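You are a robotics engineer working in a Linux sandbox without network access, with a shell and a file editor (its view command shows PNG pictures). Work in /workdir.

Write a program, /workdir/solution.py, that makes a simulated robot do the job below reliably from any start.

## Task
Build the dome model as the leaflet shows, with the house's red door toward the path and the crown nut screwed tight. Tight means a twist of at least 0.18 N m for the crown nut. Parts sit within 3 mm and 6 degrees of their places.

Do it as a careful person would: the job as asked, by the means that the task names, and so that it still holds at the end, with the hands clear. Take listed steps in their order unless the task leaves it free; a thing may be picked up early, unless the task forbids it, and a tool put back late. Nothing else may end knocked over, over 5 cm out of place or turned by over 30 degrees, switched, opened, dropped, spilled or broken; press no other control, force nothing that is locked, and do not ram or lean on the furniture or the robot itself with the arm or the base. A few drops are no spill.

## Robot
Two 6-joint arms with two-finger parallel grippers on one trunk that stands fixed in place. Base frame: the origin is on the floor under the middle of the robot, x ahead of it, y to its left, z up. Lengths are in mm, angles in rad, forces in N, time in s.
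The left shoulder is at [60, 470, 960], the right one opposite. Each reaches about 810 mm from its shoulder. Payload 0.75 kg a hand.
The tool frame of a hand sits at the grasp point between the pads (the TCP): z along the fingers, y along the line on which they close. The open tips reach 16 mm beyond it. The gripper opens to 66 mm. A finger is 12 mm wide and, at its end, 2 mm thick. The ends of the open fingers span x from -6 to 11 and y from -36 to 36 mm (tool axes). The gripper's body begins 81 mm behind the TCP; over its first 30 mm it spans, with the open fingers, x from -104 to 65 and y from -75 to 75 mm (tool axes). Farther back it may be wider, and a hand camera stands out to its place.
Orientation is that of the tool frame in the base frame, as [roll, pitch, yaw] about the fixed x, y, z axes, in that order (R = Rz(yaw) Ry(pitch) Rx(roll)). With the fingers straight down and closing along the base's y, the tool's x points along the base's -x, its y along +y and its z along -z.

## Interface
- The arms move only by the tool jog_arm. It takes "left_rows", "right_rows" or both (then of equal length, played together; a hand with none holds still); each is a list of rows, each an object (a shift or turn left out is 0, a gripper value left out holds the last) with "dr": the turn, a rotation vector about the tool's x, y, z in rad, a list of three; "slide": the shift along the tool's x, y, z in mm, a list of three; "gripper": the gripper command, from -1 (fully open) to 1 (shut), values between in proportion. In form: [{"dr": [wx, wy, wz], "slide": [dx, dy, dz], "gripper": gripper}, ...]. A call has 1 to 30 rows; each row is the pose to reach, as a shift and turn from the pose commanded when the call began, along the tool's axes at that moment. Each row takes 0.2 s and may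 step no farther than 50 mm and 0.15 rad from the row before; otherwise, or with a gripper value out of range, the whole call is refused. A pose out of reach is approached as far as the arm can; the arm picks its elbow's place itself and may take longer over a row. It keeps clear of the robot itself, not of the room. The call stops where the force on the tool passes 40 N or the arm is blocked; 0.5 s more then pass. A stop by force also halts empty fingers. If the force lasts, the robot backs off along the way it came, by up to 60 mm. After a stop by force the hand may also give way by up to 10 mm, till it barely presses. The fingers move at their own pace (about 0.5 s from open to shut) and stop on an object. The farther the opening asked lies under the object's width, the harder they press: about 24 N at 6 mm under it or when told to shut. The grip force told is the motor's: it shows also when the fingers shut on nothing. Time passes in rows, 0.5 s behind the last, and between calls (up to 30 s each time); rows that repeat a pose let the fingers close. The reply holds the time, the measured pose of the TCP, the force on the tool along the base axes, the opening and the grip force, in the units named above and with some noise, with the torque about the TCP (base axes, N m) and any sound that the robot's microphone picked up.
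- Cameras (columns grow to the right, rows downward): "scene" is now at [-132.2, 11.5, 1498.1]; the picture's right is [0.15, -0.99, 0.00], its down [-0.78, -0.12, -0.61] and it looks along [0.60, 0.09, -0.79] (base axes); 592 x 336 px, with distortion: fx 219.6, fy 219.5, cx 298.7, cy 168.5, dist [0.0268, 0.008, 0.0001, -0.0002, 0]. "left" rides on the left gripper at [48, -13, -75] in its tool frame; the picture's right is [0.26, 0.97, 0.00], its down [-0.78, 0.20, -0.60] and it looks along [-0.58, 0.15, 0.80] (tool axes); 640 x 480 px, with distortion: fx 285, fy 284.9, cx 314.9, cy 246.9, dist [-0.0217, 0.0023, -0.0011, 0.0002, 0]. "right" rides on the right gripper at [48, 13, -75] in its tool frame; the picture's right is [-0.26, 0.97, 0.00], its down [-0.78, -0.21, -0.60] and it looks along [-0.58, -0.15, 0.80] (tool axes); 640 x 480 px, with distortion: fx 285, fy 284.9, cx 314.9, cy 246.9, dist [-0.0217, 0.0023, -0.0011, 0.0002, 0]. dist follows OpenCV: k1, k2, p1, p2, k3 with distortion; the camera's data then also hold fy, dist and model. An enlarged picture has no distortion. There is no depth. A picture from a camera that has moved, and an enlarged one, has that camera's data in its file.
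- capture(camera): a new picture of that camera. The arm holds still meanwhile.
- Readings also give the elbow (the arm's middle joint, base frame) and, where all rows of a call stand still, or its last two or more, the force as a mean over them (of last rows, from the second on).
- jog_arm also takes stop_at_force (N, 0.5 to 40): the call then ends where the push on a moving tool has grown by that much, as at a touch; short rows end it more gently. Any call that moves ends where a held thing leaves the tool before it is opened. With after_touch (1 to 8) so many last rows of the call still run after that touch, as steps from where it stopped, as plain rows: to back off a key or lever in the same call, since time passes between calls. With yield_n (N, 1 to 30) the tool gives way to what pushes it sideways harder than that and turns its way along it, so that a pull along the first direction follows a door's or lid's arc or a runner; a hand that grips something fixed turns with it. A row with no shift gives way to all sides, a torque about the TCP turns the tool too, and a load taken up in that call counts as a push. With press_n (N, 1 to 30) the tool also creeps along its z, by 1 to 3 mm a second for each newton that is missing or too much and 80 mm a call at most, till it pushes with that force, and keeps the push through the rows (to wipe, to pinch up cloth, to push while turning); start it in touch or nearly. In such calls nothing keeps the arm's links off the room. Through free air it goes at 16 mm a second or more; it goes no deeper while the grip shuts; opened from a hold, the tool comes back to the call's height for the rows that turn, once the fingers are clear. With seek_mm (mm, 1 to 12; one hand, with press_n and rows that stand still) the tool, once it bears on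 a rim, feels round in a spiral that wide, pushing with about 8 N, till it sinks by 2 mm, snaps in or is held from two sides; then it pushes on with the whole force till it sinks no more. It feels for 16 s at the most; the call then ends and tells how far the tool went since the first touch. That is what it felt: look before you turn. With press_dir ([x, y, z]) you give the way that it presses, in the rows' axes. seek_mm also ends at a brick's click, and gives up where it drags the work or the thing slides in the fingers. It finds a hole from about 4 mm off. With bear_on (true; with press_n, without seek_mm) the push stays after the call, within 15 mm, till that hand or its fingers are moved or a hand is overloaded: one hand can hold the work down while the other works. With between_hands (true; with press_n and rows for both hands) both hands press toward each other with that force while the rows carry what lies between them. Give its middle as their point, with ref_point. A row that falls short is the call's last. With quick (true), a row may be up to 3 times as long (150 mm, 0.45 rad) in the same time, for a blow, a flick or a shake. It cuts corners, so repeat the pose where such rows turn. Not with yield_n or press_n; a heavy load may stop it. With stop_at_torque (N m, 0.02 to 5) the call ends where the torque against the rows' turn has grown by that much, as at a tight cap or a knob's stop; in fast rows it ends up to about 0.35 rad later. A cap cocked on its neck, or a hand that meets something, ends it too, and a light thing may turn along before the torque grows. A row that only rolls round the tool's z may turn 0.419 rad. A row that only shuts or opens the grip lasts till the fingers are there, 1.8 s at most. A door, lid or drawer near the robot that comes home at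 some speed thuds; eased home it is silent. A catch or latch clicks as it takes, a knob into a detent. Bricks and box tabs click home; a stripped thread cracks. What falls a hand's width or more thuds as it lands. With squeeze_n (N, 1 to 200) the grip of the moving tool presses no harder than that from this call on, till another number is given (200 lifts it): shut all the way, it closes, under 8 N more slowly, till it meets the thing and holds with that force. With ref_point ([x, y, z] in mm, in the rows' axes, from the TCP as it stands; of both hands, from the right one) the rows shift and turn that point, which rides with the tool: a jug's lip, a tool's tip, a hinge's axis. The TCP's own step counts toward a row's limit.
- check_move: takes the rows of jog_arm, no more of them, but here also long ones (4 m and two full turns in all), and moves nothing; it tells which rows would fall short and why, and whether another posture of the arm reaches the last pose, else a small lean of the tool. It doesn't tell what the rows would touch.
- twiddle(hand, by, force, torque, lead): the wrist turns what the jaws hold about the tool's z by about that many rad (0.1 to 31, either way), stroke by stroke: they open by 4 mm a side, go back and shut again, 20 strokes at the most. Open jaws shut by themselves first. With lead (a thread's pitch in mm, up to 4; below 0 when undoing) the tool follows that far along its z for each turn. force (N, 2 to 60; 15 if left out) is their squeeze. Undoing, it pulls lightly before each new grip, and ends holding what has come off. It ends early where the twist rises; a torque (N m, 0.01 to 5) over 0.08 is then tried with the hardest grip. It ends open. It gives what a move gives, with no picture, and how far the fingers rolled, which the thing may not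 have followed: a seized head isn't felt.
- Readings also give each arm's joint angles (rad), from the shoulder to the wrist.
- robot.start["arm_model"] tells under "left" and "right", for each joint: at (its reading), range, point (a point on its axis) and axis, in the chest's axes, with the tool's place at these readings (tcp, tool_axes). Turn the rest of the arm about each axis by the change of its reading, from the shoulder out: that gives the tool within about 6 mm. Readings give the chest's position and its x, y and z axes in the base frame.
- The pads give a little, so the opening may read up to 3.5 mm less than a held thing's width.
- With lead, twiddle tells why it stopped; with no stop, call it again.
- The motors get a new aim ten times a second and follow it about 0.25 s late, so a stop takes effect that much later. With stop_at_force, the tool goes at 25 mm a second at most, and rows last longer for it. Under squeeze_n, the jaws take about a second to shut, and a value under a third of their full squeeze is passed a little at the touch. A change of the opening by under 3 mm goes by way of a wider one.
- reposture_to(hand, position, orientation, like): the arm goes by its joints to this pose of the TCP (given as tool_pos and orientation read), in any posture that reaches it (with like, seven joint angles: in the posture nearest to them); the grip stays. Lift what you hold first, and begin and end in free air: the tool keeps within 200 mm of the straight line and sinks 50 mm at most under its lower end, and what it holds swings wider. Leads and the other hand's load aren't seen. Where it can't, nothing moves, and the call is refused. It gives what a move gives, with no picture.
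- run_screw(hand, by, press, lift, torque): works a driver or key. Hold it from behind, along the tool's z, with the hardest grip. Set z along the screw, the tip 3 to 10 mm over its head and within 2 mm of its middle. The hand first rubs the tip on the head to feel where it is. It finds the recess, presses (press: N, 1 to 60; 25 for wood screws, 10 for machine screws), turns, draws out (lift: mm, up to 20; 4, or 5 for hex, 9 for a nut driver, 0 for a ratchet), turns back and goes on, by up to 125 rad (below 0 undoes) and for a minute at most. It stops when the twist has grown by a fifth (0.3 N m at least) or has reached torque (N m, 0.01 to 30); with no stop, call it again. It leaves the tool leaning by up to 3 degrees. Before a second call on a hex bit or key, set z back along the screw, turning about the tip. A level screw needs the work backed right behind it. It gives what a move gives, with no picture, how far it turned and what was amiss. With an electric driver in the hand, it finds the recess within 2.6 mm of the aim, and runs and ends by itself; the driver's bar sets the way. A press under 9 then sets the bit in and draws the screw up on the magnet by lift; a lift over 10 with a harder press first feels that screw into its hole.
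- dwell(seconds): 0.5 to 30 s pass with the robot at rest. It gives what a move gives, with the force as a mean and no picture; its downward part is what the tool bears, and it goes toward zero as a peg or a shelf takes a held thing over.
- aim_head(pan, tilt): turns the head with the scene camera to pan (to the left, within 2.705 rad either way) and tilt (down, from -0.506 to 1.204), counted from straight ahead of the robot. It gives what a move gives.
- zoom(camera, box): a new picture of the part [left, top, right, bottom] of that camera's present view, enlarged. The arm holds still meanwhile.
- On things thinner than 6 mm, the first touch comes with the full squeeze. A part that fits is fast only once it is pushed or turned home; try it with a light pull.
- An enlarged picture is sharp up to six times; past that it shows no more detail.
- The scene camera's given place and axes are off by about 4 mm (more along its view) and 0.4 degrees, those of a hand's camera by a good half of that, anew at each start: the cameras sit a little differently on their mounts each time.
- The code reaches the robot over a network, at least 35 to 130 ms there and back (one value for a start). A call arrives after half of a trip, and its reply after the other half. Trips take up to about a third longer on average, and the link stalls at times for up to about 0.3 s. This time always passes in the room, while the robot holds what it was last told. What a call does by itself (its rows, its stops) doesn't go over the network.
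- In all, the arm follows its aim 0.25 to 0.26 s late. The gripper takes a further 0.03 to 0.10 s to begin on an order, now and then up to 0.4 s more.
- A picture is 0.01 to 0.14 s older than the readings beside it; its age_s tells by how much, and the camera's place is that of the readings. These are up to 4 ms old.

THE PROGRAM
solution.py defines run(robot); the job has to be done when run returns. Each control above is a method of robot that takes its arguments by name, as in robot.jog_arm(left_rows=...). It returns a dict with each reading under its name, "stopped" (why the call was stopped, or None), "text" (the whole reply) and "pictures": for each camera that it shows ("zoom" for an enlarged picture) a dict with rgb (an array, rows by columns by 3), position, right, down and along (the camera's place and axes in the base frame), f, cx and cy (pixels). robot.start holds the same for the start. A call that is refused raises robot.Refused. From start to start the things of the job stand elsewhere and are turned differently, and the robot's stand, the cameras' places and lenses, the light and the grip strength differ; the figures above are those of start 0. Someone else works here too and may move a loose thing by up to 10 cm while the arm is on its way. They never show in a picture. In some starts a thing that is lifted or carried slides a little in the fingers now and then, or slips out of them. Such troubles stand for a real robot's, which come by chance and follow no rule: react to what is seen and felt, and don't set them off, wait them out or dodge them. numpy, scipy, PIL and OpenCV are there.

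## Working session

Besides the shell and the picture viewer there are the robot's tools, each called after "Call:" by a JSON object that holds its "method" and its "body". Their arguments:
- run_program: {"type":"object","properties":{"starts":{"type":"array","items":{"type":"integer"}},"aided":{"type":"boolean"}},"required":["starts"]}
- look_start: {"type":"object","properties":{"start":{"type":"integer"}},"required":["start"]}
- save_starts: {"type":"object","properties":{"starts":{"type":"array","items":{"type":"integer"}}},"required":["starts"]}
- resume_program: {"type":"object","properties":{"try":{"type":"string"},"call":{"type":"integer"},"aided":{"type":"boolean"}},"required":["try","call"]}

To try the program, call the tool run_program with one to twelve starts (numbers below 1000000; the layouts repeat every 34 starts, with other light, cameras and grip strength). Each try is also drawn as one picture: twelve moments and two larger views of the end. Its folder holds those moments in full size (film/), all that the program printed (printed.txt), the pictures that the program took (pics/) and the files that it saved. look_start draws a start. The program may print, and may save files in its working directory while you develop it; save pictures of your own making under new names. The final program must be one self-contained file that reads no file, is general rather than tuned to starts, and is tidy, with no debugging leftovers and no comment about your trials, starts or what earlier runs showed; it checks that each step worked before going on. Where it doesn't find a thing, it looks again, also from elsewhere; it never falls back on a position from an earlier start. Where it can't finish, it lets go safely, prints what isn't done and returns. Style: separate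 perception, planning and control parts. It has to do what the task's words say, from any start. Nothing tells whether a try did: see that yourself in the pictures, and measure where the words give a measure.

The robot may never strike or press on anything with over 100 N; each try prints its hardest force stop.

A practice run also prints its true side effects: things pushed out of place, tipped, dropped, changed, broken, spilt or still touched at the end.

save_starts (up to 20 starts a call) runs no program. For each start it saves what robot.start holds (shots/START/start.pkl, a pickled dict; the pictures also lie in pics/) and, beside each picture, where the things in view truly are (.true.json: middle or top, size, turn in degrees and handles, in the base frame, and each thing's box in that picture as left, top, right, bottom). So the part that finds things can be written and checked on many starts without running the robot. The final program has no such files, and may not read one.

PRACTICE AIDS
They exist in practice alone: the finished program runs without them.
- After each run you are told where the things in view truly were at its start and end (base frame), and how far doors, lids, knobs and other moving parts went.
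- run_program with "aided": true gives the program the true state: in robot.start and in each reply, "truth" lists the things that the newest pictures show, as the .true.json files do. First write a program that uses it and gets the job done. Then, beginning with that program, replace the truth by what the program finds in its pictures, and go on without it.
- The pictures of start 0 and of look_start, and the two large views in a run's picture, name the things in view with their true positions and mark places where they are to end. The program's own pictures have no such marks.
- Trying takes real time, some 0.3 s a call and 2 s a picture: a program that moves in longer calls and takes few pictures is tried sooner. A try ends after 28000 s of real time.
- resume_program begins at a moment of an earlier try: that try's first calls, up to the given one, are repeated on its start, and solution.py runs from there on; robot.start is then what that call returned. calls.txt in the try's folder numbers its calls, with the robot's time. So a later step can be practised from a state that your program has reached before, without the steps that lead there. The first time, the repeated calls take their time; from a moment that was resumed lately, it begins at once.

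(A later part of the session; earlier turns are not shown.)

```bash
cd /workdir; cat src/o_job.py src/i_views.py; cat dev/harness.py
```

```text
# =============================================================================
# Control: the job
# =============================================================================

class Job:
    """Works through the leaflet; after a setback it takes stock and goes on from what it finds."""

    PATIENCE = 7

    def __init__(self, robot):
        reply = robot.dwell(seconds=1.5)
        lenses = {side: Picture(robot.capture(camera=side)["pictures"][side]).balance() for side in SIDES}
        self.belief = Belief(reply, lenses)
        for side, arm in self.belief.arms.items():
            Fit(self.belief, side, lenses[side]).run([Finger(arm, sign) for sign in (1, -1)])
        link = Link(robot, self.belief, reply)
        self.eyes = Eyes(link, lenses)
        self.skills = Skills(link, self.eyes)
        self.survey = Survey(self.skills)
        self.places, self.filled, self.tight = leaflet(self.belief), {}, False
        self.part, self.failed = None, {thing: [] for thing in self.belief.kit}

    def begin(self):
        """Takes the arms out of the way and finds the things."""
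        for side, hand in self.skills.hands.items():
            hand.regain_aim()
            hand.play(eased([hand.arm.joints, hand.arm.joints - 0.1 * np.eye(6)[1], rest_joints(side)]))
        self.survey.find_base()
        self.survey.search_table()
        self.survey.calibrate()
        self.survey.verify(self.belief.things)
        self.survey.find_missing()

    def holder(self, thing):
        return next((hand for hand in self.skills.hands.values() if hand.load is thing), None)

    def review(self):
        """Brings the list of filled places up to date with what has been seen."""
        for place in self.places:
            thing = self.filled.pop(place, None)
            covered = any(other.shape in COVERS.get(place.shape, ()) for other in self.filled)
            for other in self.belief.all_of(place.shape):
                limit = 0.75 if other is not thing else 1.5 if covered else 0.95
                if other.known and place.parent.known and not self.holder(other) and place.misfit(other) < limit:
                    self.filled[place] = other
                    if other.parent is not place.parent:
                        self.belief.attach(other, place.parent)

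    def next_place(self):
        """The first empty place; a part that is already in a hand goes first."""
        empty = [place for place in self.places if place not in self.filled]
        held = [hand.load.shape for hand in self.skills.hands.values() if hand.load is not None]
        return min(empty, key=lambda place: place.shape not in held, default=None)

    def choose_part(self, place):
        """The part for a place: one in a hand, in its way, or astray, before those that wait; from right to left."""
        spare = [thing for thing in self.belief.all_of(place.shape) if thing.known and thing not in self.filled.values()]
        if not spare or not place.parent.known:
            raise Setback(f"a part for the {place.name} was not found")
        return min(spare, key=lambda thing: (not self.holder(thing), norm(place.offset(thing)[:3, 3]) > 30,
                                             thing not in self.survey.haunts, thing.pose[1, 3]))

    def fill(self, place):
        """Takes a part to a place, from hand to hand if need be."""
        skills, thing = self.skills, self.choose_part(place)
        self.part = thing
        origin = self.survey.haunts.get(thing, [(thing.parent, thing.local)])[0]
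        self.survey.haunts[thing] = [origin, (place.parent, place.local)]
        for _ in range(7):
            hand, router = self.holder(thing), Router(self.belief, thing, place.aim, self.failed[thing])
            step = router.pick() if hand is None else router.onward(hand.hold)
            if step.kind is None and hand is not None:
                step = router.laying_down(hand.hold)
            if step.kind is None:
                raise Setback(f"there is no way to take the {thing.shape.name} to its place")
            self.failed[thing].append(step.hold or hand.hold)
            if step.kind == "pick":
                skills.pick_up(thing, step.hold)
            elif step.kind == "hand over":
                skills.hand_over(hand, step.hold, step.at)
            elif step.kind == "set down":
                skills.set_down(hand, step.at)
            else:
                Insertion(skills, hand, place, step.at).run()
                break
            self.failed[thing].pop()
        if thing.shape is HOUSE:
            self.survey.find_door(thing)
        self.review()
        if place not in self.filled:
            raise Setback(f"the {place.name} does not sit right")

    def recover(self):
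        """After a setback: gets the hands clear and takes stock."""
        skills, part = self.skills, self.part
        for hand in skills.hands.values():
            if hand.load is not None and hand.arm.width < 2:
                self.belief.lose(hand.load)
        hands = sorted(skills.hands.values(), key=lambda hand: hand.load is not None)
        for hand in hands:
            skills.withdraw(hand)
        for hand in hands:
            skills.rest(hand.side)
        self.belief.unsettle()
        waiting = part is not None and part.known and part.parent in (self.belief.table, self.belief.rack)
        self.survey.take_stock([part] * waiting)
        self.review()
        if not waiting:
            self.inspect()

    def inspect(self):
        """Measures all parts on the model anew."""
        for place, thing in self.filled.items():
            self.belief.put(thing, place.parent, place.seat(thing), spread(0, (0, 0, 3 * (thing.shape is MAST))))
        self.survey.inspect([thing for thing in self.belief.things if self.belief.base in thing.carriers])
        self.review()

    def work(self):
        """Does the next step; tells whether there was one."""
        place = self.next_place()
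        if place is not None and place.shape is NUT:
            self.inspect()
            place = self.next_place()
        if place is not None:
            self.tight = False
            if not self.holder(self.part):
                self.survey.take_stock()
            self.fill(place)
        elif not self.tight:
            self.part = self.filled[self.places[-1]]
            Screwing(self.skills, self.part).run()
            self.tight = True
            self.inspect()
        else:
            return False
        return True

    def run(self):
        """Goes on till the job is done, or till one place has had too many setbacks."""
        setbacks, begun, shaken = {}, False, False
        while True:
            try:
                if not begun:
                    self.begin()
                elif shaken:
                    self.recover()
                begun, shaken = True, False
                if not self.work():
                    return
            except Setback as setback:
                print("Setback:", setback)
                shaken, place = True, self.next_place()
                setbacks[place] = setbacks.get(place, 0) + 1
                if setbacks[place] > self.PATIENCE:
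                    return

    def free_hand(self, hand):
        """Puts down what a hand holds, and takes it clear."""
        self.skills.withdraw(hand)
        if hand.load is not None:
            step = Router(self.belief, hand.load, hand.load.pose).laying_down(hand.hold)
            if step.kind is None:
                raise Setback(f"there is no room for the {hand.load.shape.name}")
            self.skills.set_down(hand, step.at)
        self.skills.rest(hand.side)

    def finish(self):
        """Frees the hands and tells what is not done."""
        for hand in sorted(self.skills.hands.values(), key=lambda hand: hand.load is not None):
            for _ in range(3):
                try:
                    self.free_hand(hand)
                    break
                except Setback as setback:
                    print("Setback:", setback)
        undone = [place.name for place in self.places if place not in self.filled]
        undone += [] if self.tight else ["tightening the nut"]
        print("Not done: " + ", ".join(undone) if undone else "The model is built and the crown nut is tight.")


def run(robot):
    job = Job(robot)
    try:
        job.run()
    finally:
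        job.finish()
# =============================================================================
# Planning: where to look from
# =============================================================================

def rest_joints(side):
    """A posture beside the table, out of the scene camera's way."""
    sign = 1 if side == "left" else -1
    return solve_joints(side, pose((300, sign * 560, 1090), rot_z(sign * 0.35) @ np.diag([-1.0, 1.0, -1.0])))


def unhidden(space, eyes, targets):
    """For each eye, the share of the targets that nothing hides."""
    rays = eyes[:, None] - targets
    steps = np.concatenate([np.arange(9, 60, 4), np.arange(60, 300, 9)])[:, None]
    points = targets[:, None] + unit(rays)[:, :, None] * np.minimum(steps, np.linalg.norm(rays, axis=2)[..., None, None])
    gaps = space.tree.query(points, distance_upper_bound=14)[0]
    return (gaps > np.clip(steps[:, 0] / 7, 2.6, 13)).all(2).mean(1)


def viewpoints(belief, space, sight, targets, preference, elevations=(20, 33, 46, 60), distances=(180, 240, 320)):
    """Postures from which a hand's camera sees some points, the best first.

    The arm keeps clear of space, the view of sight. preference gives the cost of each direction toward the camera.
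    """
    middle, side = targets.mean(0), space.side
    choices = itertools.product(np.arange(0, 360, 15) * DEG, np.array(elevations) * DEG, distances)
    turns, rises, distances = np.array(list(choices)).T
    outward = np.c_[np.cos(turns) * np.cos(rises), np.sin(turns) * np.cos(rises), np.sin(rises)]
    eyes = middle + outward * distances[:, None]
    right = unit(np.cross(UP, outward))
    cameras = np.tile(np.eye(4), (len(eyes), 1, 1))
    cameras[:, :3] = np.stack([right, np.cross(-outward, right), -outward, eyes], -1)
    aims = np.array([pose(R=rot_z(roll) @ rot(X_AXIS * -0.25)) for roll in np.arange(0, 360, 45) * DEG])
    tools = cameras[:, None] @ aims @ inv(belief.cameras[side].local)
    costs = posture_cost(side, [tools])
    reached = np.isfinite(costs).any(1)
    shares = np.zeros(len(eyes))
    shares[reached] = unhidden(sight, eyes[reached], targets)
    costs += (distances / 350 + preference(outward) + np.where(shares > 0, 2.5 * (1 - shares), np.inf))[:, None]
    joints = solve_joints(side, tools)
    costs += 0.06 * np.abs(joints - belief.arms[side].joints).sum(-1)
    for i in np.argsort(costs, axis=None)[:min(np.isfinite(costs).sum(), 400)]:
        q = joints.reshape(-1, 6)[i]
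        if space.arm_gap(q, OPEN, most=42) > 40:
            yield q
# ---- dev harness (not part of the final program)
import pickle as _pickle, glob as _glob, json as _json, os as _os, time as _time, traceback as _tb
np.set_printoptions(precision=2, suppress=True, linewidth=220)
NAMES={'plywood rib':RIB,'model tree':TREE,'dome mast':MAST,'model house':HOUSE,'house roof':ROOF,'pink hoop':HOOP,'crown nut':NUT}
OVERLAYS=CHECKPOINTS=True; CK=None; _LOG=[None]; _R=[None]
def log(*w):
    if _LOG[0] is None: _LOG[0]=open('log.txt','w',1)
    print(*w,file=_LOG[0])
_print=print
def print(*w,**k):
    if 'file' not in k and _R[0] is not None: log(f'!! [{_R[0].n}]',*w)
    _print(*w,**k)
class Logged:
    def __init__(s,robot,first=0): s.r=robot; s.start=robot.start; s.Refused=robot.Refused; s.n=first; s.f=open('calls.pkl','wb'); _R[0]=s
    def __getattr__(s,name):
        def f(**a):
            t=_time.time(); r=getattr(s.r,name)(**a); s.n+=1
            _pickle.dump((s.n,name,a,{k:v for k,v in r.items() if k!='pictures'},_time.time()-t),s.f); s.f.flush()
            odd=[l for l in r.get('text','').split('\n') if 'sound' in l or 'heard' in l]
            if odd or r.get('stopped'): log(f'   [{s.n}] !',r.get('stopped'),*odd)
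            return r
        return f
def _globals_by_id():
    d={}
    for k,v in list(globals().items()):
        if isinstance(v,Shape): d[id(v)]=('g',k); d[id(v.mesh)]=('m',k)
        elif isinstance(v,type) and v.__module__==Shape.__module__: d[id(v)]=('g',k)
    return d
def checkpoint(robot,state,tag):
    ids=_globals_by_id()
    class P(_pickle.Pickler):
        def persistent_id(s,o): return ('r',) if o is robot else ids.get(id(o))
    keep={k:(l.rgb,l.smooth) for k,l in state.eyes.lenses.items()}
    for l in state.eyes.lenses.values(): l.rgb=l.smooth=None
    if CHECKPOINTS:
        with open(f'ck_{robot.n}.pkl','wb') as f: P(f).dump(state)
    for k,l in state.eyes.lenses.items(): l.rgb,l.smooth=keep[k]
    log(f'== checkpoint {robot.n} {tag}')
def load_checkpoint(robot,path):
    class U(_pickle.Unpickler):
        def persistent_load(s,p): return robot if p[0]=='r' else globals()[p[1]] if p[0]=='g' else globals()[p[1]].mesh
    robot.n=int(path.split('ck_')[-1][:-4]); return U(open(path,'rb')).load()
def _overlay(pic,cam,items,gamma=0.8):
    dr=Drawing(pic,cam,items); im=(255*(pic.rgb[:,:,::-1]/255.)**gamma).astype(np.uint8).copy()
    for m,T in items:
        e=Edges(dr,m,inv(cam)@T,spacing=5,most=5000)
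        for p in e.pixel: cv2.circle(im,tuple(np.round(p*16).astype(int)),9,(255,255,0),-1,cv2.LINE_AA,4)
    return im
def tw(T): return to_twist(T)*np.r_[1,1,1,[1/DEG]*3]
def _wrap(cls,name,after,before=lambda *a,**k:None):
    old=getattr(cls,name)
    def new(*a,**k):
        b=before(*a,**k); r=old(*a,**k); after(r,b,*a,**k); return r
    setattr(cls,name,new)
def _after_look(f,b,s,name,things,point=None,radius=None):
    n=_R[0].n
    log(f'   [{n}] look {name}:',' '.join(f'{t.shape.name}:{m.quality:.2f}/{m.plain_count()}' for t,m in f.results.items()))
    _pickle.dump((n,name,f.camera_pose,[(t.shape.name,t.pose,f.results[t].quality if t in f.results else None) for t in s.belief.things],{k:(a.joints,a.width) for k,a in s.belief.arms.items()}),open('looks.pkl','ab'))
_wrap(Eyes,'look',_after_look)
def _show(tag): return lambda r,b,s,*a,**k: log(f'   [{_R[0].n}] {tag}',tw(s.offset),'stray %.1f'%s.place.stray(s.offset),r if r is not None else '')
for _k in('line_up','enter','seat','rock','measure'): _wrap(Insertion,_k,_show(_k))
_wrap(Insertion,'release',lambda r,b,s: log('   placed',s.place.name,tw(s.place.offset(s.thing)),'misfit %.2f'%s.place.misfit(s.thing)))
_wrap(Skills,'see_load',lambda r,b,s,h,*a,**k: log('   in hand',tw(pose(-PAD)@h.load.local@inv(b)@pose(PAD)),'w',h.arm.width),lambda s,h,*a,**k:h.load and h.load.local)
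_wrap(Skills,'close_on',lambda r,b,s,h,t,hold: log(f'   [{_R[0].n}] grip',h.arm.width,hold.width,s.link.reply[h.side+'_grip_force'],tw(t.local@hold.tool)))
for _k in('pick','onward'): _wrap(Router,_k,lambda r,b,s,*a: log(f'[{_R[0].n}] step',s.thing.shape.name,r.kind,'%.2f'%r.cost,*((r.hold.side,apply(r.hold.tool,PAD),r.hold.width) if r.hold else ()),'%.1fs'%(_time.time()-b)),lambda *a:_time.time())
_wrap(Screwing,'get_ready',lambda r,b,s: log('   swing',s.swing.side,s.swing.lean/DEG,s.swing.first/DEG,s.swing.last/DEG,s.watcher))
_wrap(Screwing,'stroke',lambda r,b,s,a: log(f'   [{_R[0].n}] stroke %.0f to %.0f twist %.2f w %.1f'%(a/DEG,s.turn/DEG,s.twist,s.hand.arm.width),s.skills.link.reply[s.hand.side+'_grip_force'],apply(s.hand.arm.pose,PAD)-apply(s.tool(s.turn),PAD)))
_wrap(Screwing,'measure',lambda r,b,s,a: log('   nut',r,s.nut.local[2,3].round(2),'mast',tw(s.mast.local)[:5],'base',tw(s.belief.base.local)[[0,1,5]]))
_wrap(Job,'inspect',lambda r,b,s: log('   inspect',*['%s %.2f'%(p.name,p.misfit(t)) for p,t in b.items()]),lambda s:dict(s.filled))
_wrap(Job,'work',lambda *a:None,lambda s: checkpoint(_R[0],s,getattr(s.next_place(),'name','screw')))
_wrap(Job,'recover',lambda *a:None,lambda s: checkpoint(_R[0],s,'recover'))
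_admit=admit
def admit(belief,name,picture,thing,guesses,leaning=()):
    r=_admit(belief,name,picture,thing,guesses,leaning); log(f'   [{_R[0].n}] admit {name}',thing.shape.name,r,np.array([g[0] for g in guesses]),np.array([g[0] for g in leaning]),*((thing.middle,thing.pose[2,:3],round(yaw_of(thing.pose)/DEG)) if r else ())); return r
_fif=find_in_fingers
def find_in_fingers(belief,fits,thing,more=()):
    b=thing.local; r=_fif(belief,fits,thing,more)
    if r is not fits: log(f'   [{_R[0].n}] SLID',thing.shape.name,tw(pose(-PAD)@thing.local@inv(b)@pose(PAD)),*[f'{f.name}:{f.results[thing].quality:.2f}>{g.results[thing].quality:.2f}' for f,g in zip(fits,r) if thing in f.results and thing in g.results])
    return r
_run=run
def run(robot):
    robot=Logged(robot)
    try:
        if CK:
            job=load_checkpoint(robot,CK); job.belief.take_readings(robot.start); job.begin=lambda:None
            if 'resumed' in globals(): resumed(job)
            del job.begin; Job.begin=lambda s:None; job.run(); job.finish()
        else: _run(robot)
    except Exception: log(_tb.format_exc()); raise
_bear=find_bearings
def find_bearings(belief,side,picture):
    r=_bear(belief,side,picture); P=belief.P; st=belief.snapshot(); f=Fit(belief,side,picture).run(belief.things); belief.P=P; belief.restore(st)
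    log(f'   [{_R[0].n}] bearings {side}',r,belief.arms[side].errors[0]/DEG,' '.join(f'{t.shape.name}:{m.quality:.2f}/{m.plain_count()}' for t,m in f.results.items())); return r
```

```bash
cd /workdir; cat src/c_shapes.py; cat dev/mock.py
```

```text
# The model's measures. Heights of the base count from the table, those of a part from its underside.
TURF, BASE_RADIUS, PLATE = 18.0, 145.0, 9.0
FRAME_AT, TREE_AT = (-62.0, 0.0), ((33.0, 56.0), (33.0, -56.0))
RIB_RADIUS, RIB_INNER, RIB_OUTER, RIB_CENTRE = 118.0, 111.0, 125.0, 15.4
RIB_TURNS = np.arange(30, 360, 60) * DEG
STUD_TOP, THREAD_START, THREAD_END, PITCH = 151.0, 144.15, 138.2, 1.0
RACK_PITCH = 37.0
RACK_PLATES = (((-24.8, -117), (112.2, 150.7)), ((-138.7, -107.5), (-89.9, 111.1)))


def base_mesh():
    """The round base; its path points along -x."""
    mesh = Mesh().lathe([(BASE_RADIUS, 0), (BASE_RADIUS, TURF), (140, TURF)], "wood", 72, top="turf")
    mesh.socket(hex_hole(16.8), 4, TURF, 42, "orange")
    for turn in RIB_TURNS:
        mesh.socket(square_hole(14.8, 6.8), 4, TURF, 32, "orange", pose(RIB_RADIUS * heading(turn), rot_z(turn)))
    for at in TREE_AT:
        mesh.socket(round_hole(4.4), 3.6, TURF, 30.5, "bark", pose((*at, 0)))
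    mesh.socket(square_hole(34.8, 46.8), 3, TURF, 23.5, "steel", pose((*FRAME_AT, 0)))
    z = TURF + 0.3
    return mesh.patch([[-82.5, 7.6, z], [-139, 14, z], [-139, -14, z], [-82.5, -7.6, z]], "sand").done()


def rack_mesh():
    """The rack, with the holder strip before it. The ribs stand along its y axis, their tops toward +x."""
    mesh = Mesh()
    for low, high in RACK_PLATES:
        mesh.box((*low, 0), (*high, PLATE), "plate")
    mesh.box((91.3, -107.2, 119.5), (103.3, 107.2, 129.6), "wood")
    for y in (-102.5, 102.5):
        mesh.box((91.3, y - 4.3, PLATE), (103.3, y + 4.3, 119.5), "wood")
    for k in range(6):
        mesh.socket(square_hole(15.5, 7.5), 4, PLATE, 20.5, "steel", pose((0, (k - 2.5) * RACK_PITCH, 0)))
    for y in (82.1, 22.1):
        mesh.socket(round_hole(4.8), 4, PLATE, 20.5, "steel", pose((-114.3, y, 0)))
    return mesh.socket(hex_hole(18), 4, PLATE, 25, "steel", pose((-114.3, -55.2, 0))).done()


def house_mesh():
    """The house; its door is on the side that faces -y."""
    outline = square_hole(38.8, 26.8)
    rings = [outline(3.6, 0), outline(3.6, 32), outline(1.5, 32), outline(0, 30.5), outline(0, 25)]
    mesh = Mesh().loft(rings, "yellow", True, True)
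    for x0, x1, z0, z1, material in ((-5.5, 5.5, 7, 25.5, "red"), (10.3, 18.4, 16.2, 24.3, "glass"),
                                     (-18.4, -10.3, 16.2, 24.3, "glass")):
        mesh.patch([[x0, -17.3, z0], [x1, -17.3, z0], [x1, -17.3, z1], [x0, -17.3, z1]], material)
    return mesh.done()


def roof_mesh():
    def gable(x):
        return [[x, -20, 6.5], [x, 20, 6.5], [x, 20, 11], [x, 1, 26], [x, -1, 26], [x, -20, 11]]
    mesh = Mesh().loft([gable(-25), gable(25)], "tile", True, True)
    return mesh.loft([rectangle(38, 26, 0), rectangle(38, 26, 6.5)], "tile", True).done()


def tree_mesh():
    profile = [(4, 0), (4, 25.6), (5.6, 25.6), (13.1, 32.6), (13.1, 46.8), (9.2, 55.7), (3.3, 61)]
    return Mesh().lathe(profile, ["bark"] + ["leaf"] * 5, 20, bottom=True, top=True).done()


def mast_mesh():
    """The mast; the wedges between the slots of its hub stand over the corners of its foot."""
    def wedge(gap, z):
        half = 30 * DEG - np.arcsin(gap / 27)
        return np.array([[2 * gap, 0, z]] + [27 * heading(a) + z * UP for a in np.linspace(-half, half, 4)])
    mesh = Mesh().loft([hexagon(16, 0), hexagon(16, 28.5)], "orange", True, True)
    mesh.lathe([(7, 28.5), (7, 118)], "wood", 20)
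    mesh.lathe([(27, 118), (27, 122.5)], "orange", 36, bottom=True, top=True)
    mesh.lathe([(9.5, 122.5), (9.5, 136.4)], "orange", 20, top=True)
    mesh.lathe([(3, 136.4), (3, 149.5), (2, 151)], "steel", 12, top=True)
    for k in range(6):
        T = pose(R=rot_z(k * 60 * DEG))
        mesh.loft([apply(T, wedge(*at)) for at in ((3.4, 122.5), (3.4, 132.3), (5.05, 136.4))], "orange", top=True)
    return mesh.done()


def rib_point(radius, angle):
    """A point in the plane of a rib, whose origin is under its foot and whose x points away from the mast."""
    return np.array([radius * np.cos(angle) - RIB_RADIUS, 0.0, RIB_CENTRE + radius * np.sin(angle)])


def rib_mesh():
    knob, ledge = 24.3 * DEG, 34.2 * DEG
    cuts = [(np.array([-x, 0, z]), np.array([x, 0, z])) for x, z in ((5.5, 0), (7, 1.5))]
    cuts += [(rib_point(RIB_INNER, a), rib_point(RIB_OUTER, a)) for a in np.linspace(0, knob, 6)]
    cuts.append((rib_point(RIB_INNER, (knob + ledge) / 2), np.array([-3.0, 0, rib_point(RIB_OUTER, ledge)[2]])))
    cuts += [(rib_point(RIB_INNER, a), np.minimum(rib_point(RIB_OUTER, b), 138))
             for a, b in np.linspace((ledge, ledge), np.arccos([10.8 / RIB_INNER, 10.8 / RIB_OUTER]), 11)]
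    half = np.array([0, 3.0, 0])
    return Mesh().loft([[o - half, o + half, i + half, i - half] for i, o in cuts], "wood", True, True).done()


def hoop_mesh():
    return Mesh().lathe([(104.7, 0), (112, 0), (112, 12), (104.7, 12), (104.7, 0)], "pink", 72).done()


def nut_mesh():
    profile = [(3.3, 0), (19, 0), (19, 4), (12.9, 4), (12.9, 16), (3.3, 16), (3.3, 0)]
    return Mesh().lathe(profile, ["brass"] * 5 + ["hole"], 30).done()


class Shape:
    """A kind of thing. It looks the same after 1 / symmetry of a turn about z (0: after any turn)."""

    def __init__(self, name, mesh, material, symmetry):
        self.name, self.mesh, self.material, self.symmetry = name, mesh, material, symmetry
        self.cloud = surface_points(mesh, 4.0)
        self.centre = (mesh.points.min(0) + mesh.points.max(0)) / 2
        self.radius = float(np.linalg.norm(mesh.points - self.centre, axis=1).max())


BASE = Shape("base", base_mesh(), "turf", 1)
RACK = Shape("rack", rack_mesh(), "wood", 1)
HOUSE = Shape("house", house_mesh(), "yellow", 1)
ROOF = Shape("roof", roof_mesh(), "tile", 2)
TREE = Shape("tree", tree_mesh(), "leaf", 0)
MAST = Shape("mast", mast_mesh(), "orange", 6)
RIB = Shape("rib", rib_mesh(), "wood", 1)
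HOOP = Shape("hoop", hoop_mesh(), "pink", 0)
NUT = Shape("nut", nut_mesh(), "brass", 0)
KIT = [BASE, RACK, HOOP, TREE, TREE, MAST, HOUSE, ROOF, NUT] + 6 * [RIB]


def finger_mesh(sign):
    """One finger in the tool's frame, with its inner tip at y = 0."""
    cuts = ((-78, -15, 22, 8, 26), (-60, -15, 22, 8, 26), (-59, -27, 27, 8, 25.7), (-50, -26.4, 29, 7.2, 25.7),
            (-39, -22.3, 22, 6, 25.7), (-33.8, -20.3, 18.4, 5.5, 23.4), (15.6, -1.85, 8.75, 0.23, 1.08))
    rings = [np.array([[x1, y0, z], [x1, y1, z], [x0, y1, z], [x0, y0, z]], float) for z, x0, x1, y0, y1 in cuts]
    rings = [ring[::sign] * (1, sign, 1) for ring in rings]
    return Mesh().loft(rings, ["robot"] * 5 + ["finger"], True, True).done()


FINGERS = {sign: finger_mesh(sign) for sign in (1, -1)}
PAD = np.array([3.0, 0.0, 9.0])

# Boxes round the rest of a hand, in the tool's frame: rails, bracket, rear camera, wrist.
HAND_BOXES = (((-24, -75, -112), (22, 75, -77)), ((-66, -22, -135), (28, 22, -88)),
              ((-107, -25, -140), (-60, 25, -88)), ((-30, -32, -215), (30, 32, -108)))


def camera_box(side):
    y = -13 if side == "left" else 13
    return (20, y - 13, -92), (63, y + 13, -61)


def boxes_mesh(boxes):
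    mesh = Mesh()
    for low, high in boxes:
        mesh.box(low, high, "robot")
    return mesh.done()


HAND_MESH = boxes_mesh(HAND_BOXES)
CAMERA_MESH = {side: boxes_mesh([camera_box(side)]) for side in ("left", "right")}
LINK_MESH = boxes_mesh([((-28, -34, -20), (28, 34, 320))])
"""mock.py layout [seed] [key=value...]: runs the job against a kinematic stand-in"""
from lib2 import *
exec(open('/workdir/dev/harness.py').read())
import lib2; lib2.find_bearings=find_bearings; lib2.admit=admit
PIN=np.linalg.pinv(HUE_AXES)
class Obj:
    def __init__(s,shape,T): s.shape,s.T,s.hands,s.rel,s.on=shape,T,[],None,None
    pose=property(lambda s:s.T); carriers=[]
class Mock:
    class Refused(Exception): pass
    def __init__(s,n,seed=0,drop=0,slide=0,shove=0,off=1):
        s.rng=r=np.random.default_rng(seed+100*n); s.drop,s.slide,s.shove=drop,slide,shove; s.clock=0; s.hits={}
        st=s.start=pickle.load(open(f'/workdir/shots/{n}/start.pkl','rb')); tr=json.load(open(f'/workdir/shots/{n}/pics/000_scene.true.json'))['things']
        bx,by=[t for t in tr if 'turf' in t['name']][0]['centre'][:2]; s.base=Obj(BASE,pose((bx,by,740))); s.rack=Obj(RACK,pose((bx+25,by+307.5,740)))
        s.objs=[s.base,s.rack]+[Obj(RIB,s.rack.T@pose((0,(k-2.5)*37,9),rot_z(np.pi))) for k in range(6)]
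        s.objs+=[Obj(NAMES[t['name']],pose((*t['centre'][:2],t['foot_top_z'][0]),rot_z((t['yaw']+30*('mast' in t['name']))*DEG))) for t in tr if NAMES.get(t['name'],RIB) is not RIB]
        s.places=leaflet(s); s.turned=0
        s.cmd={k:read_pose(st,k) for k in SIDES}; s.read={k:solve_joints(k,s.cmd[k]) for k in SIDES}; s.off={k:off*r.normal(size=6)*np.array([.9,.5,.45,2.5,1.7,2.8])*DEG for k in SIDES}; s.w={k:66. for k in SIDES}
        s.lens={k:Picture(v) for k,v in st['pictures'].items()}; s.mount={k:pose(CAMERA_AT[k],(inv(s.cmd[k])@s.lens[k].told)[:3,:3]) for k in SIDES}
        s.err={k:from_twist(r.normal(size=6)*spread(2,.2)) for k in s.lens}; s.twist=0
    def all_of(s,sh): return [o for o in s.objs if o.shape is sh]
    def tool(s,k): return tool_pose(k,s.read[k]+s.off[k])
    def reply(s,stopped=None):
        r=dict(stopped=stopped,text='',clock=s.clock,pictures={})
        for k in SIDES:
            T=tool_pose(k,s.read[k]); r.update({k+'_tool_pos':T[:3,3],k+'_orientation':Rotation.from_matrix(T[:3,:3]).as_euler('xyz'),k+'_width':s.w[k],k+'_ft_torque':s.twist*UP,k+'_contact_force':np.zeros(3),k+'_grip_force':0})
        return r
    def dwell(s,**a): return s.reply()
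    aim_head=dwell
    def zoom(s,camera,box,key='zoom'):
        L=s.lens[camera]; k=L.size[0]/(box[2]-box[0]); lens=Lens(L.size,L.f*k,(L.centre-box[:2])*k)
        told=L.told if camera=='scene' else tool_pose(camera,s.read[camera])@s.mount[camera]; cam=(told if camera=='scene' else s.tool(camera)@s.mount[camera])@s.err[camera]
        items=[(o.shape.mesh,o.T) for o in s.objs]
        for a in SIDES:
            T=s.tool(a); items+=[(FINGERS[g],T@pose((0,g*s.w[a]/2,0))) for g in(1,-1)]+[(HAND_MESH,T)]+[(LINK_MESH,l) for l in link_poses(a,s.read[a]+s.off[a])]+[(CAMERA_MESH[a],T)]*(a!=camera)
        d=Drawing(Lens(lens.size*2,lens.f*2,lens.centre*2+.5),cam,items); c=np.exp(HUES[d.material]@PIN); c=c/c.mean(1,keepdims=True)*(np.exp(d.light)-13)[:,None]-12
        rgb=cv2.GaussianBlur(cv2.resize(np.clip(c,0,255).astype(np.uint8)[d.face],tuple(lens.size),interpolation=cv2.INTER_AREA),(0,0),.6)
        return {'stopped':None,'pictures':{key:dict(rgb=rgb,f=lens.f,cx=lens.centre[0],cy=lens.centre[1],position=told[:3,3],right=told[:3,0],down=told[:3,1],along=told[:3,2])}}
    def capture(s,camera): return s.zoom(camera,[0,0,*s.lens[camera].size],camera)
    def go(s,k,T):
        q=solve_joints(k,T); l=arm_load(k,q); q=q+Hand.GIVE*l; p=Hand.PLAY+Hand.PLAY_PER_LOAD*abs(l); T0=s.tool(k)
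        s.cmd[k]=T; s.read[k]=np.clip(s.read[k],q-p,q+p); T1=s.tool(k); s.clock+=.2
        for o in s.objs:
            if k in o.hands and o.on is not None and o.shape is NUT:
                s.turned-=rotvec(T1[:3,:3]@T0[:3,:3].T)[2]; s.twist=.4*(s.turned>37.6); s.turned=min(s.turned,37.7); o.T=o.on.pose@pose((0,0,-s.turned/2/np.pi))
            elif o.hands[:1]==[k]: o.T=T1@o.rel; o.on=None
            elif norm(o.T[:3,3]-T1[:3,3])<400 and k not in o.hands and not (o.shape is NUT and o.on):
                g=hand_gap(k,apply(inv(T1)@o.T,o.shape.cloud),s.w[k],1)
                if g<-2.5: s.hits[o.shape.name]=min(s.hits.get(o.shape.name,0),round(float(g),1))
    def settle(s,o,bounce=0):
        for p in s.places:
            if p.shape is o.shape:
                d=p.offset(o)
                if norm(d[:2,3])<2.5 and -5<d[2,3]<p.entry+5 and norm(rotvec(d))<8*DEG: o.T=p.pose@pose(R=rot_z(yaw_of(inv(p.pose)@o.T)-yaw_of(d))); o.on=p; return
        mid=apply(o.T,o.shape.centre); rests=rest_poses(o.shape); R=rot(s.rng.normal(size=3)*bounce)@o.T[:3,:3]; rest=max(rests,key=lambda r:r[2,:3]@R[2])
        for t in range(200):
            xy=mid[:2]+s.rng.normal(size=2)*bounce*(20+t); r=norm(xy-s.base.T[:2,3])
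            o.T=pose((*xy,740+18*(r<145)),rot_z(yaw_of(R@rest[:3,:3].T)))@rest
            pts=np.concatenate([apply(x.T,x.shape.cloud) for x in s.objs if x is not o]); pts=pts[pts[:,2]>742+18*(r<145)]
            if not bounce or (cKDTree(pts).query(apply(o.T,o.shape.cloud))[0].min()>5 and xy[0]>250): break
    def grip(s,k,g):
        w=33*(1-g); T=s.tool(k); s.twist=0
        for o in sorted(s.objs[2:],key=lambda o:o.shape is not NUT):
            p=apply(inv(T)@o.T,o.shape.cloud); y=p[(abs(p[:,0]-3)<8)&(p[:,2]>2)&(p[:,2]<17)&(abs(p[:,1])<s.w[k]/2+2),1]
            if k in o.hands:
                if w<=s.w[k]: return
                o.hands.remove(k)
                if o.hands: o.rel=inv(s.tool(o.hands[0]))@o.T
                elif o.on is None: s.settle(o)
            elif o.shape is NUT and o.on is not None and len(y) and w<20: o.hands.append(k); s.w[k]=25.; return
            elif len(y)>1 and np.ptp(y)>max(w,3):
                o.hands.append(k); o.rel=pose((0,-(y.max()+y.min())/2,0))@inv(T)@o.T if len(o.hands)==1 else o.rel; s.w[k]=np.ptp(y)-1; return
        s.w[k]=w
    def reposture_to(s,hand,position,orientation): s.go(hand,pose(position,Rotation.from_euler('xyz',orientation).as_matrix())); return s.reply()
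    def jog_arm(s,squeeze_n=None,**a):
        (k,rows),=a.items(); k=k[:-5]; c0=s.cmd[k]; assert 1<=len(rows)<=30
        if s.clock>25 and len(rows)>8 and s.rng.random()<s.shove:
            o=min([o for o in s.objs if not o.hands and o.on is None and o.shape not in(BASE,RACK,RIB)] or [None],key=lambda o:o and norm(o.T[:3,3]-(c0@from_twist(np.r_[rows[-1]['slide'],rows[-1]['dr']]))[:3,3]))
            if o: o.T=shifted(o.T,60*heading(s.rng.uniform(0,6.3))); s.settle(o,.05); print('## shoved',o.shape.name)
        for r in rows:
            s.go(k,c0@from_twist(np.r_[r['slide'],r['dr']]))
            if 'gripper' in r: s.grip(k,r['gripper'])
            for o in s.objs:
                if o.hands==[k] and o.on is None and o.T[2,3]>800:
                    if s.rng.random()<s.drop: o.hands=[]; s.settle(o,1); s.w[k]=0; s.cmd[k]=tool_pose(k,s.read[k]); print('## dropped',o.shape.name,o.T[:3,3],o.T[2,:3]); return s.reply('stopped in row 1 (x hand): the held thing left the tool')
                    if s.rng.random()<s.slide: d=s.rng.normal(size=6)*spread((2,0,2),(0,5,0)); o.rel=pose(PAD)@from_twist(d)@pose(-PAD)@o.rel; print('## slid',o.shape.name,d*np.r_[1,1,1,57,57,57])
        return s.reply()
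n=int(sys.argv[1]); d=f'/tmp/mock_{"_".join(sys.argv[1:])}'; os.system(f'rm -rf {d}; mkdir {d}'); os.chdir(d); out=sys.stdout; sys.stdout=open('printed.txt','w',1)
M=Mock(n,**{kv.split('=')[0]:eval(kv.split('=')[1]) for kv in sys.argv[2:]}); t0=time.time(); OVERLAYS=False; CHECKPOINTS=False
run(M); sys.stdout=out
print(*sys.argv[1:],'seated',sum(o.on is not None for o in M.objs),'turned %.0f'%M.turned,'hits',M.hits,'%.0fs'%(time.time()-t0)); os.system("grep -E 'Setback|Not done|##|Error' printed.txt | cut -c1-120")
```

```bash
cd /workdir; cat src/f_belief.py
```

```text
# =============================================================================
# Perception: what is known about the arms, the cameras and the things
# =============================================================================

def spread(shift, turn):
    """Standard deviations of a twist; each argument is one number or three, the turn in degrees."""
    return np.concatenate([np.broadcast_to(shift, 3), np.broadcast_to(turn, 3) * DEG])


class Frame:
    """A pose that is known in a parent frame, up to a small twist."""

    def __init__(self, parent, local, index):
        self.parent, self.local, self.index = parent, local, index

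    @property
    def pose(self):
        return self.local if self.parent is None else self.parent.pose @ self.local

    def jacobian(self, size):
        """The twist of this frame, in its own axes, for each unknown."""
        J = np.zeros((6, size)) if self.parent is None else adjoint(inv(self.local)) @ self.parent.jacobian(size)
        J[:, self.index] += np.eye(6)
        return J

    def state(self):
        return self.local

    def restore(self, state, step):
        self.local = state @ from_twist(step[self.index])


class Thing(Frame):
    """A frame with a shape. It counts as long as it is found, together with all that it stands on."""

    def __init__(self, parent, local, index, shape):
        super().__init__(parent, local, index)
        self.shape, self.mesh, self.found = shape, shape.mesh, False

    @property
    def carriers(self):
        return [self.parent, *self.parent.carriers] if isinstance(self.parent, Thing) else []

    @property
    def known(self):
        return all(thing.found for thing in [self, *self.carriers])

    @property
    def middle(self):
        return apply(self.pose, self.shape.centre)


class ArmFrame:
    """Where a tool truly is: its joints differ from their readings by an offset, a sag and some play."""

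    OFFSET = np.array([0.9, 0.6, 0.6, 2.5, 1.8, 3.0]) * DEG
    SAG = np.array([0, 0.003, 0.004, 0.01, 0.015, 0.01])
    PLAY = np.array([1.3, 1.3, 1.6, 2.5, 2.5, 2.5]) * 1e-3

    def __init__(self, side, index):
        self.side, self.index = side, index
        self.errors = np.zeros((3, 6))
        self.read = self.load = None
        self.width = 66.0

    def error(self, load):
        return self.errors[0] + self.errors[1] * load + self.errors[2]

    @property
    def joints(self):
        return self.read + self.error(self.load)

    @property
    def pose(self):
        return tool_pose(self.side, self.joints)

    def reading_for(self, joints):
        """What the motors read when the joints truly stand so."""
        return joints - self.error(arm_load(self.side, joints))

    def jacobian(self, size):
        J, A = np.zeros((6, size)), arm_jacobian(self.side, self.joints)
        J[:, self.index] = np.hstack([A, A * self.load, A])
        return J

    def state(self):
        return self.errors

    def restore(self, state, step):
        self.errors = state + step[self.index].reshape(3, 6)


class Belief:
    """A Kalman filter over all frames."""

    def __init__(self, start, lenses):
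        self.frames = []
        self.P = np.zeros((0, 0))
        self.arms, self.cameras, self.mounts, self.biases = {}, {}, {}, {}
        for side in SIDES:
            arm = self.arms[side] = ArmFrame(side, self.grow(np.r_[ArmFrame.OFFSET, ArmFrame.SAG, ArmFrame.PLAY]))
            self.frames.append(arm)
            T, told = read_pose(start, side), lenses[side].told
            self.mounts[side] = pose(CAMERA_AT[side], (inv(T) @ told)[:3, :3])
            self.biases[side] = told[:3, 3] - apply(T, CAMERA_AT[side])
            self.cameras[side] = self.add(arm)
            self.put(self.cameras[side], arm, self.mounts[side], spread(3.0, 0.25))
        self.cameras["scene"], self.table = self.add(None), self.add(None)
        self.kit = [self.add(self.table, shape) for shape in KIT]
        self.base, self.rack = self.kit[:2]
        for k, rib in enumerate(self.all_of(RIB)):
            self.put(rib, self.rack, pose((0, (k - 2.5) * RACK_PITCH, PLATE), rot_z(np.pi)), spread((1, 1, 0.3), 1))
        self.take_readings(start)

    @property
    def things(self):
        return [thing for thing in self.kit if thing.known]

    @property
    def missing(self):
        return [thing for thing in self.kit if not thing.found]

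    def all_of(self, shape):
        return [thing for thing in self.kit if thing.shape is shape]

    def grow(self, sigmas):
        size = len(self.P)
        self.P = np.pad(self.P, (0, len(sigmas)))
        index = np.arange(size, len(self.P))
        self.P[index, index] = np.square(sigmas)
        return index

    def add(self, parent, shape=None):
        index = self.grow(np.zeros(6))
        frame = Frame(parent, np.eye(4), index) if shape is None else Thing(parent, np.eye(4), index, shape)
        self.frames.append(frame)
        return frame

    def mount_scene(self, lens):
        self.mounts["scene"] = lens.told
        self.put(self.cameras["scene"], None, lens.told, spread((4, 4, 6), 0.45))

    def put(self, frame, parent, local, sigmas):
        """Forgets what was known of a frame and gives it a new pose."""
        frame.parent, frame.local, frame.found = parent, local, True
        self.P[frame.index] = self.P[:, frame.index] = 0
        self.loosen(frame, sigmas)

    def loosen(self, frame, sigmas, at=None):
        """Lets a frame have moved by so much, along the axes of a pose in it."""
        A = np.eye(6) if at is None else adjoint(at)
        self.P[np.ix_(frame.index, frame.index)] += (A * np.square(sigmas)) @ A.T

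    def tie(self, frame, other, shares):
        """Lets a frame share the error of another, along some of its axes."""
        F = np.eye(len(self.P))
        F[frame.index] += np.diag(shares) @ adjoint(inv(frame.pose) @ other.pose) @ other.jacobian(len(F))
        self.P = F @ self.P @ F.T

    def unsettle(self):
        """Doubts what has been learnt about the offsets of the joints."""
        for arm in self.arms.values():
            self.P[arm.index[:6], arm.index[:6]] += (0.4 * ArmFrame.OFFSET) ** 2

    def attach(self, frame, parent):
        """Hands a frame over to another parent, where it is."""
        F = np.eye(len(self.P))
        F[frame.index] = self.relative(frame, parent)
        frame.parent, frame.local = parent, inv(parent.pose) @ frame.pose
        self.P = F @ self.P @ F.T

    def lose(self, thing):
        if thing.parent in self.arms.values():
            self.attach(thing, self.table)
        thing.found = False

    def held(self, arm):
        return [thing for thing in self.things if thing.parent is arm]

    def relative(self, frame, other):
        """The twist of a frame against another, in its own axes, for each unknown."""
        size = len(self.P)
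        return frame.jacobian(size) - adjoint(inv(frame.pose) @ other.pose) @ other.jacobian(size)

    def covariance(self, frame, other, point=(0, 0, 0)):
        """Covariance, along the base axes, of a point of a frame against another frame."""
        J = frame.pose[:3, :3] @ np.c_[np.eye(3), -skew(point)] @ self.relative(frame, other)
        return J @ self.P @ J.T

    def doubt(self, frame, other, point=(0, 0, 0)):
        """Its standard deviation in the worst direction."""
        return float(np.sqrt(max(np.linalg.eigvalsh(self.covariance(frame, other, point))[-1], 0)))

    def take_readings(self, reply):
        """Follows the arms to their new readings; the farther they went, the less is known of their play."""
        for side, arm in self.arms.items():
            read = solve_joints(side, read_pose(reply, side))
            if arm.read is not None:
                moved = np.abs(read - arm.read).max()
                kept, play = np.exp(-moved / 0.8 - 0.03 * min(moved / 0.01, 1)), arm.index[12:]
                arm.errors = arm.errors * [[1], [1], [kept]]
                self.P[play] *= kept
                self.P[:, play] *= kept
                self.P[play, play] += (1 - kept ** 2) * ArmFrame.PLAY ** 2
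            arm.read, arm.load, arm.width = read, arm_load(side, read), float(reply[side + "_width"])

    def take_camera(self, name, picture):
        """Gives the pose of a picture in its camera's frame; an arm may have crept since its reading."""
        told = self.mounts[name]
        if name in self.arms:
            arm = self.arms[name]
            T = tool_pose(name, arm.read)
            told = T @ told
            arm.read = solve_joints(name, shifted(T, picture.told[:3, 3] - told[:3, 3] - self.biases[name]))
        return pose(R=told[:3, :3].T @ picture.told[:3, :3])

    def snapshot(self):
        return [frame.state() for frame in self.frames]

    def restore(self, snapshot, step=None):
        step = np.zeros(len(self.P)) if step is None else step
        for frame, state in zip(self.frames, snapshot):
            frame.restore(state, step)

    def robot_items(self):
        """The meshes of both arms with their poses; a camera's own housing comes under its name."""
        items = []
        for side, arm in self.arms.items():
            T = arm.pose
            items += [(FINGERS[sign], T @ pose((0, sign * arm.width / 2, 0)), None) for sign in (1, -1)]
            items += [(HAND_MESH, T, None), (CAMERA_MESH[side], T, side)]
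            items += [(LINK_MESH, link, None) for link in link_poses(side, arm.joints)]
        return items

    def items(self, camera_name):
        """All that a camera may see."""
        return ([(thing.mesh, thing.pose) for thing in self.things]
                + [(mesh, T) for mesh, T, owner in self.robot_items() if owner != camera_name])


def read_pose(reply, side):
    return pose(reply[side + "_tool_pos"], Rotation.from_euler("xyz", reply[side + "_orientation"]).as_matrix())


# =============================================================================
# Perception: fitting the belief to a picture
# =============================================================================

LEAST_QUALITY = {NUT.mesh: 0.25, HOUSE.mesh: 0.35, TREE.mesh: 0.35}


class Finger:
    """A finger as something to be fitted."""

    def __init__(self, arm, sign):
        self.arm, self.mesh, self.local = arm, FINGERS[sign], pose((0, sign * arm.width / 2, 0))

    @property
    def pose(self):
        return self.arm.pose @ self.local

    def jacobian(self, size):
        return adjoint(inv(self.local)) @ self.arm.jacobian(size)


class Match:
    """The edges of one thing in one picture, and how they move with the unknowns."""

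    def __init__(self, fit, drawing, thing):
        self.thing = thing
        self.T = inv(fit.camera_pose) @ thing.pose
        self.edges = Edges(drawing, thing.mesh, self.T)
        self.link = fit.belief.relative(thing, fit.camera)
        self.quality = self.overall = 0.0
        if len(self.edges):
            self.J = self.edges.jacobian(self.T)[1]
            self.middle = self.edges.points.mean(0)

    def __len__(self):
        return len(self.edges)

    @property
    def good(self):
        return self.quality > LEAST_QUALITY.get(self.thing.mesh, 0.45)

    def plain_count(self):
        return int(self.edges.plain.sum())

    def pixel_doubt(self, P):
        """Standard deviation of the edges' offsets in the picture."""
        variance = np.einsum("ni,ij,nj->n", self.J, self.link @ P @ self.link.T, self.J)
        return float(np.sqrt(max(np.percentile(variance, 85), 0)))

    def shift_link(self):
        """The shift of the thing's middle in the picture, for each unknown."""
        x, y, z = apply(self.T, self.middle)
        lens = self.edges.picture.f / z * np.array([[1, 0, -x / z], [0, 1, -y / z]])
        return lens @ self.T[:3, :3] @ np.c_[np.eye(3), -skew(self.middle)] @ self.link

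    def best_shift(self, mean, covariance):
        """Slides the edges over the picture; gives the best shift, its step and how well it matched."""
        edges = self.edges
        reach = np.minimum(3.5 * np.sqrt(np.diag(covariance)) + 2, 160)
        step = max(1.5, reach.max() / 22)
        shifts = np.stack(np.meshgrid(*[np.arange(-r, r + step, step) for r in reach]), -1).reshape(-1, 2)
        penalty = np.einsum("ni,ij,nj->n", shifts, np.linalg.inv(covariance + np.eye(2)), shifts)
        shifts, penalty = shifts[penalty < 13] + mean, penalty[penalty < 13]
        chosen = np.flatnonzero(edges.plain) if self.plain_count() >= 15 else np.arange(len(edges))
        chosen = chosen[::1 + len(chosen) // 110]
        at, gap = edges.pixel[chosen, None] + shifts, edges.normal[chosen, None] * (0.7 * step + 1.5)
        score = edges.strength(edges.picture.colours(at - gap), edges.picture.colours(at + gap), chosen).mean(0)
        best = np.argmax(score - 0.008 * penalty)
        return shifts[best], step, score[best]

    def information(self, step, sigma):
        """What the edges say about the unknowns after a step; errors that all edges share limit it."""
        gap, weight = settle(self.J @ (self.link @ step), self.places, self.strengths, sigma)
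        plain = self.edges.plain
        self.overall = float(weight.mean())
        self.quality = float(weight[plain].mean()) if plain.sum() >= 10 else self.overall
        weight = weight * np.where(plain, 1, 0.5) / max(sigma, 1.0) ** 2
        H, b = self.J.T @ (self.J * weight[:, None]), self.J.T @ (weight * gap)
        seen = apply(self.T, self.middle)
        ray, distance = self.T[:3, :3].T @ unit(seen), norm(seen)
        shared = np.diag(spread(np.hypot(0.08, 0.2 * distance / self.edges.picture.f), 0.12) ** 2)
        shared[:3, :3] += np.outer(ray, ray) * (distance * (0.001 + 0.25 / (self.edges.pixel.std(0).max() + 1))) ** 2
        A = adjoint(pose(self.middle))
        damp = np.linalg.inv(np.eye(6) + H @ A @ shared @ A.T)
        return self.link.T @ damp @ H @ self.link, self.link.T @ damp @ b


class Fit:
    """Corrects the belief by one picture; results holds the match of each thing in view."""

    def __init__(self, belief, name, picture):
        self.belief, self.name, self.picture = belief, name, picture
        self.camera, self.turn = belief.cameras[name], belief.take_camera(name, picture)
        self.results = {}

    @property
    def camera_pose(self):
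        return self.camera.pose @ self.turn

    def matches(self, things):
        drawing = Drawing(self.picture, self.camera_pose, self.belief.items(self.name))
        found = [Match(self, drawing, thing) for thing in things if self.in_view(thing)]
        return sorted([match for match in found if len(match) >= 14], key=lambda match: -match.plain_count())

    def in_view(self, thing):
        points = apply(inv(self.camera_pose) @ thing.pose, thing.mesh.points)
        pixels = self.picture.project(points[points[:, 2] > NEAR])
        return len(pixels) > 0 and np.all(pixels.max(0) > 0) and np.all(pixels.min(0) < self.picture.size)

    def slide(self, matches):
        """A first, coarse step; gives it with the covariance that is left."""
        step, P = np.zeros(len(self.belief.P)), self.belief.P
        for match in matches:
            link = match.shift_link()
            covariance = link @ P @ link.T
            if np.trace(covariance) > 5:
                shift, grain, score = match.best_shift(link @ step, covariance)
                if score > 0.25:
                    gain = P @ link.T @ np.linalg.inv(covariance + np.eye(2) * (0.5 * grain + 0.7) ** 2)
                    step, P = step + gain @ (shift - link @ step), P - gain @ link @ P
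        return step, P

    def refine(self, matches, step, P):
        """Pulls the edges onto their matches; gives the whole step and the covariance that is left."""
        prior, more = self.belief.P, np.zeros(len(step))
        for match in matches:
            match.reach = int(np.clip(3 * match.pixel_doubt(P) + 2, 4, 24))
            match.places, match.strengths = match.edges.search(match.reach)
        for share in (1, 0.8, 0.6, 0.45, 0.3, 0.15, 0, 0):
            H, b = np.zeros_like(prior), np.zeros(len(step))
            for match in matches:
                more_H, more_b = match.information(more, 0.9 * (match.reach / 1.6) ** share)
                H, b = H + more_H, b + more_b
            P = np.linalg.solve(np.eye(len(H)) + prior @ H, prior)
            more = P @ (b + H @ (step + more)) - step
        return step + more, (P + P.T) / 2, max(np.abs(m.J @ (m.link @ more)).max() for m in matches)

    def run(self, things, rounds=4):
        belief, before = self.belief, self.belief.snapshot()
        matches = self.matches(things)
        step, P = self.slide(matches)
        stale = step.any()
        for _ in range(rounds):
            if stale:
                belief.restore(before, step)
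                matches = self.matches(things)
            if not matches:
                break
            step, P, moved = self.refine(matches, step, P)
            if moved < 3:
                break
            stale = True
        self.results.update({match.thing: match for match in matches})
        good = [match.thing for match in matches if match.good]
        if good and len(good) == len(matches):
            belief.restore(before, step)
            belief.P = P
            return self
        belief.restore(before)
        return self.run(good, rounds) if good else self

    def blotchiness(self, thing):
        """How far a thing's pixels are from the colours and the shading that its faces should have."""
        mesh, picture = thing.mesh, self.picture
        drawing = Drawing(picture, self.camera_pose, [(mesh, thing.pose), *self.belief.items(self.name)])
        shown = cv2.erode((drawing.item[drawing.face] == 0).astype(np.uint8), np.ones((3, 3))) > 0
        faces, colours = drawing.face[shown] - 1, picture.smooth[shown] * picture.gain
        if len(faces) < 20:
            return 1.0
        materials, light = mesh.materials[faces], light_of(colours)
        terms = np.c_[materials[:, None] == np.unique(materials), mesh.normals[faces]]
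        shading = light - terms @ np.linalg.lstsq(terms, light, rcond=None)[0]
        hues = hue_of(colours) - HUES[materials]
        return float(np.sqrt(np.mean(shading ** 2 + 0.2 * ((hues - np.median(hues, axis=0)) ** 2).sum(1))))

    def surroundings(self, thing):
        """The colours, as they are in the picture, of the table round a thing."""
        edges = self.results[thing].edges
        sides = edges.pixel[:, None] + np.array([-8, -5, 5, 8])[:, None] * edges.normal[:, None]
        return self.picture.colours(sides)[np.repeat(~edges.hues.any(2), 2, axis=1)] / self.picture.gain

    def showed(self, thing, least):
        """The thing should show with at least so many plain edge points."""
        return thing in self.results and self.results[thing].plain_count() >= least

    def saw(self, thing, least=20):
        return self.showed(thing, least) and self.results[thing].good

    def missed(self, thing, least=25):
        """The thing should have shown, and there is hardly a trace of it."""
        return self.showed(thing, least) and self.results[thing].quality < 0.17
```

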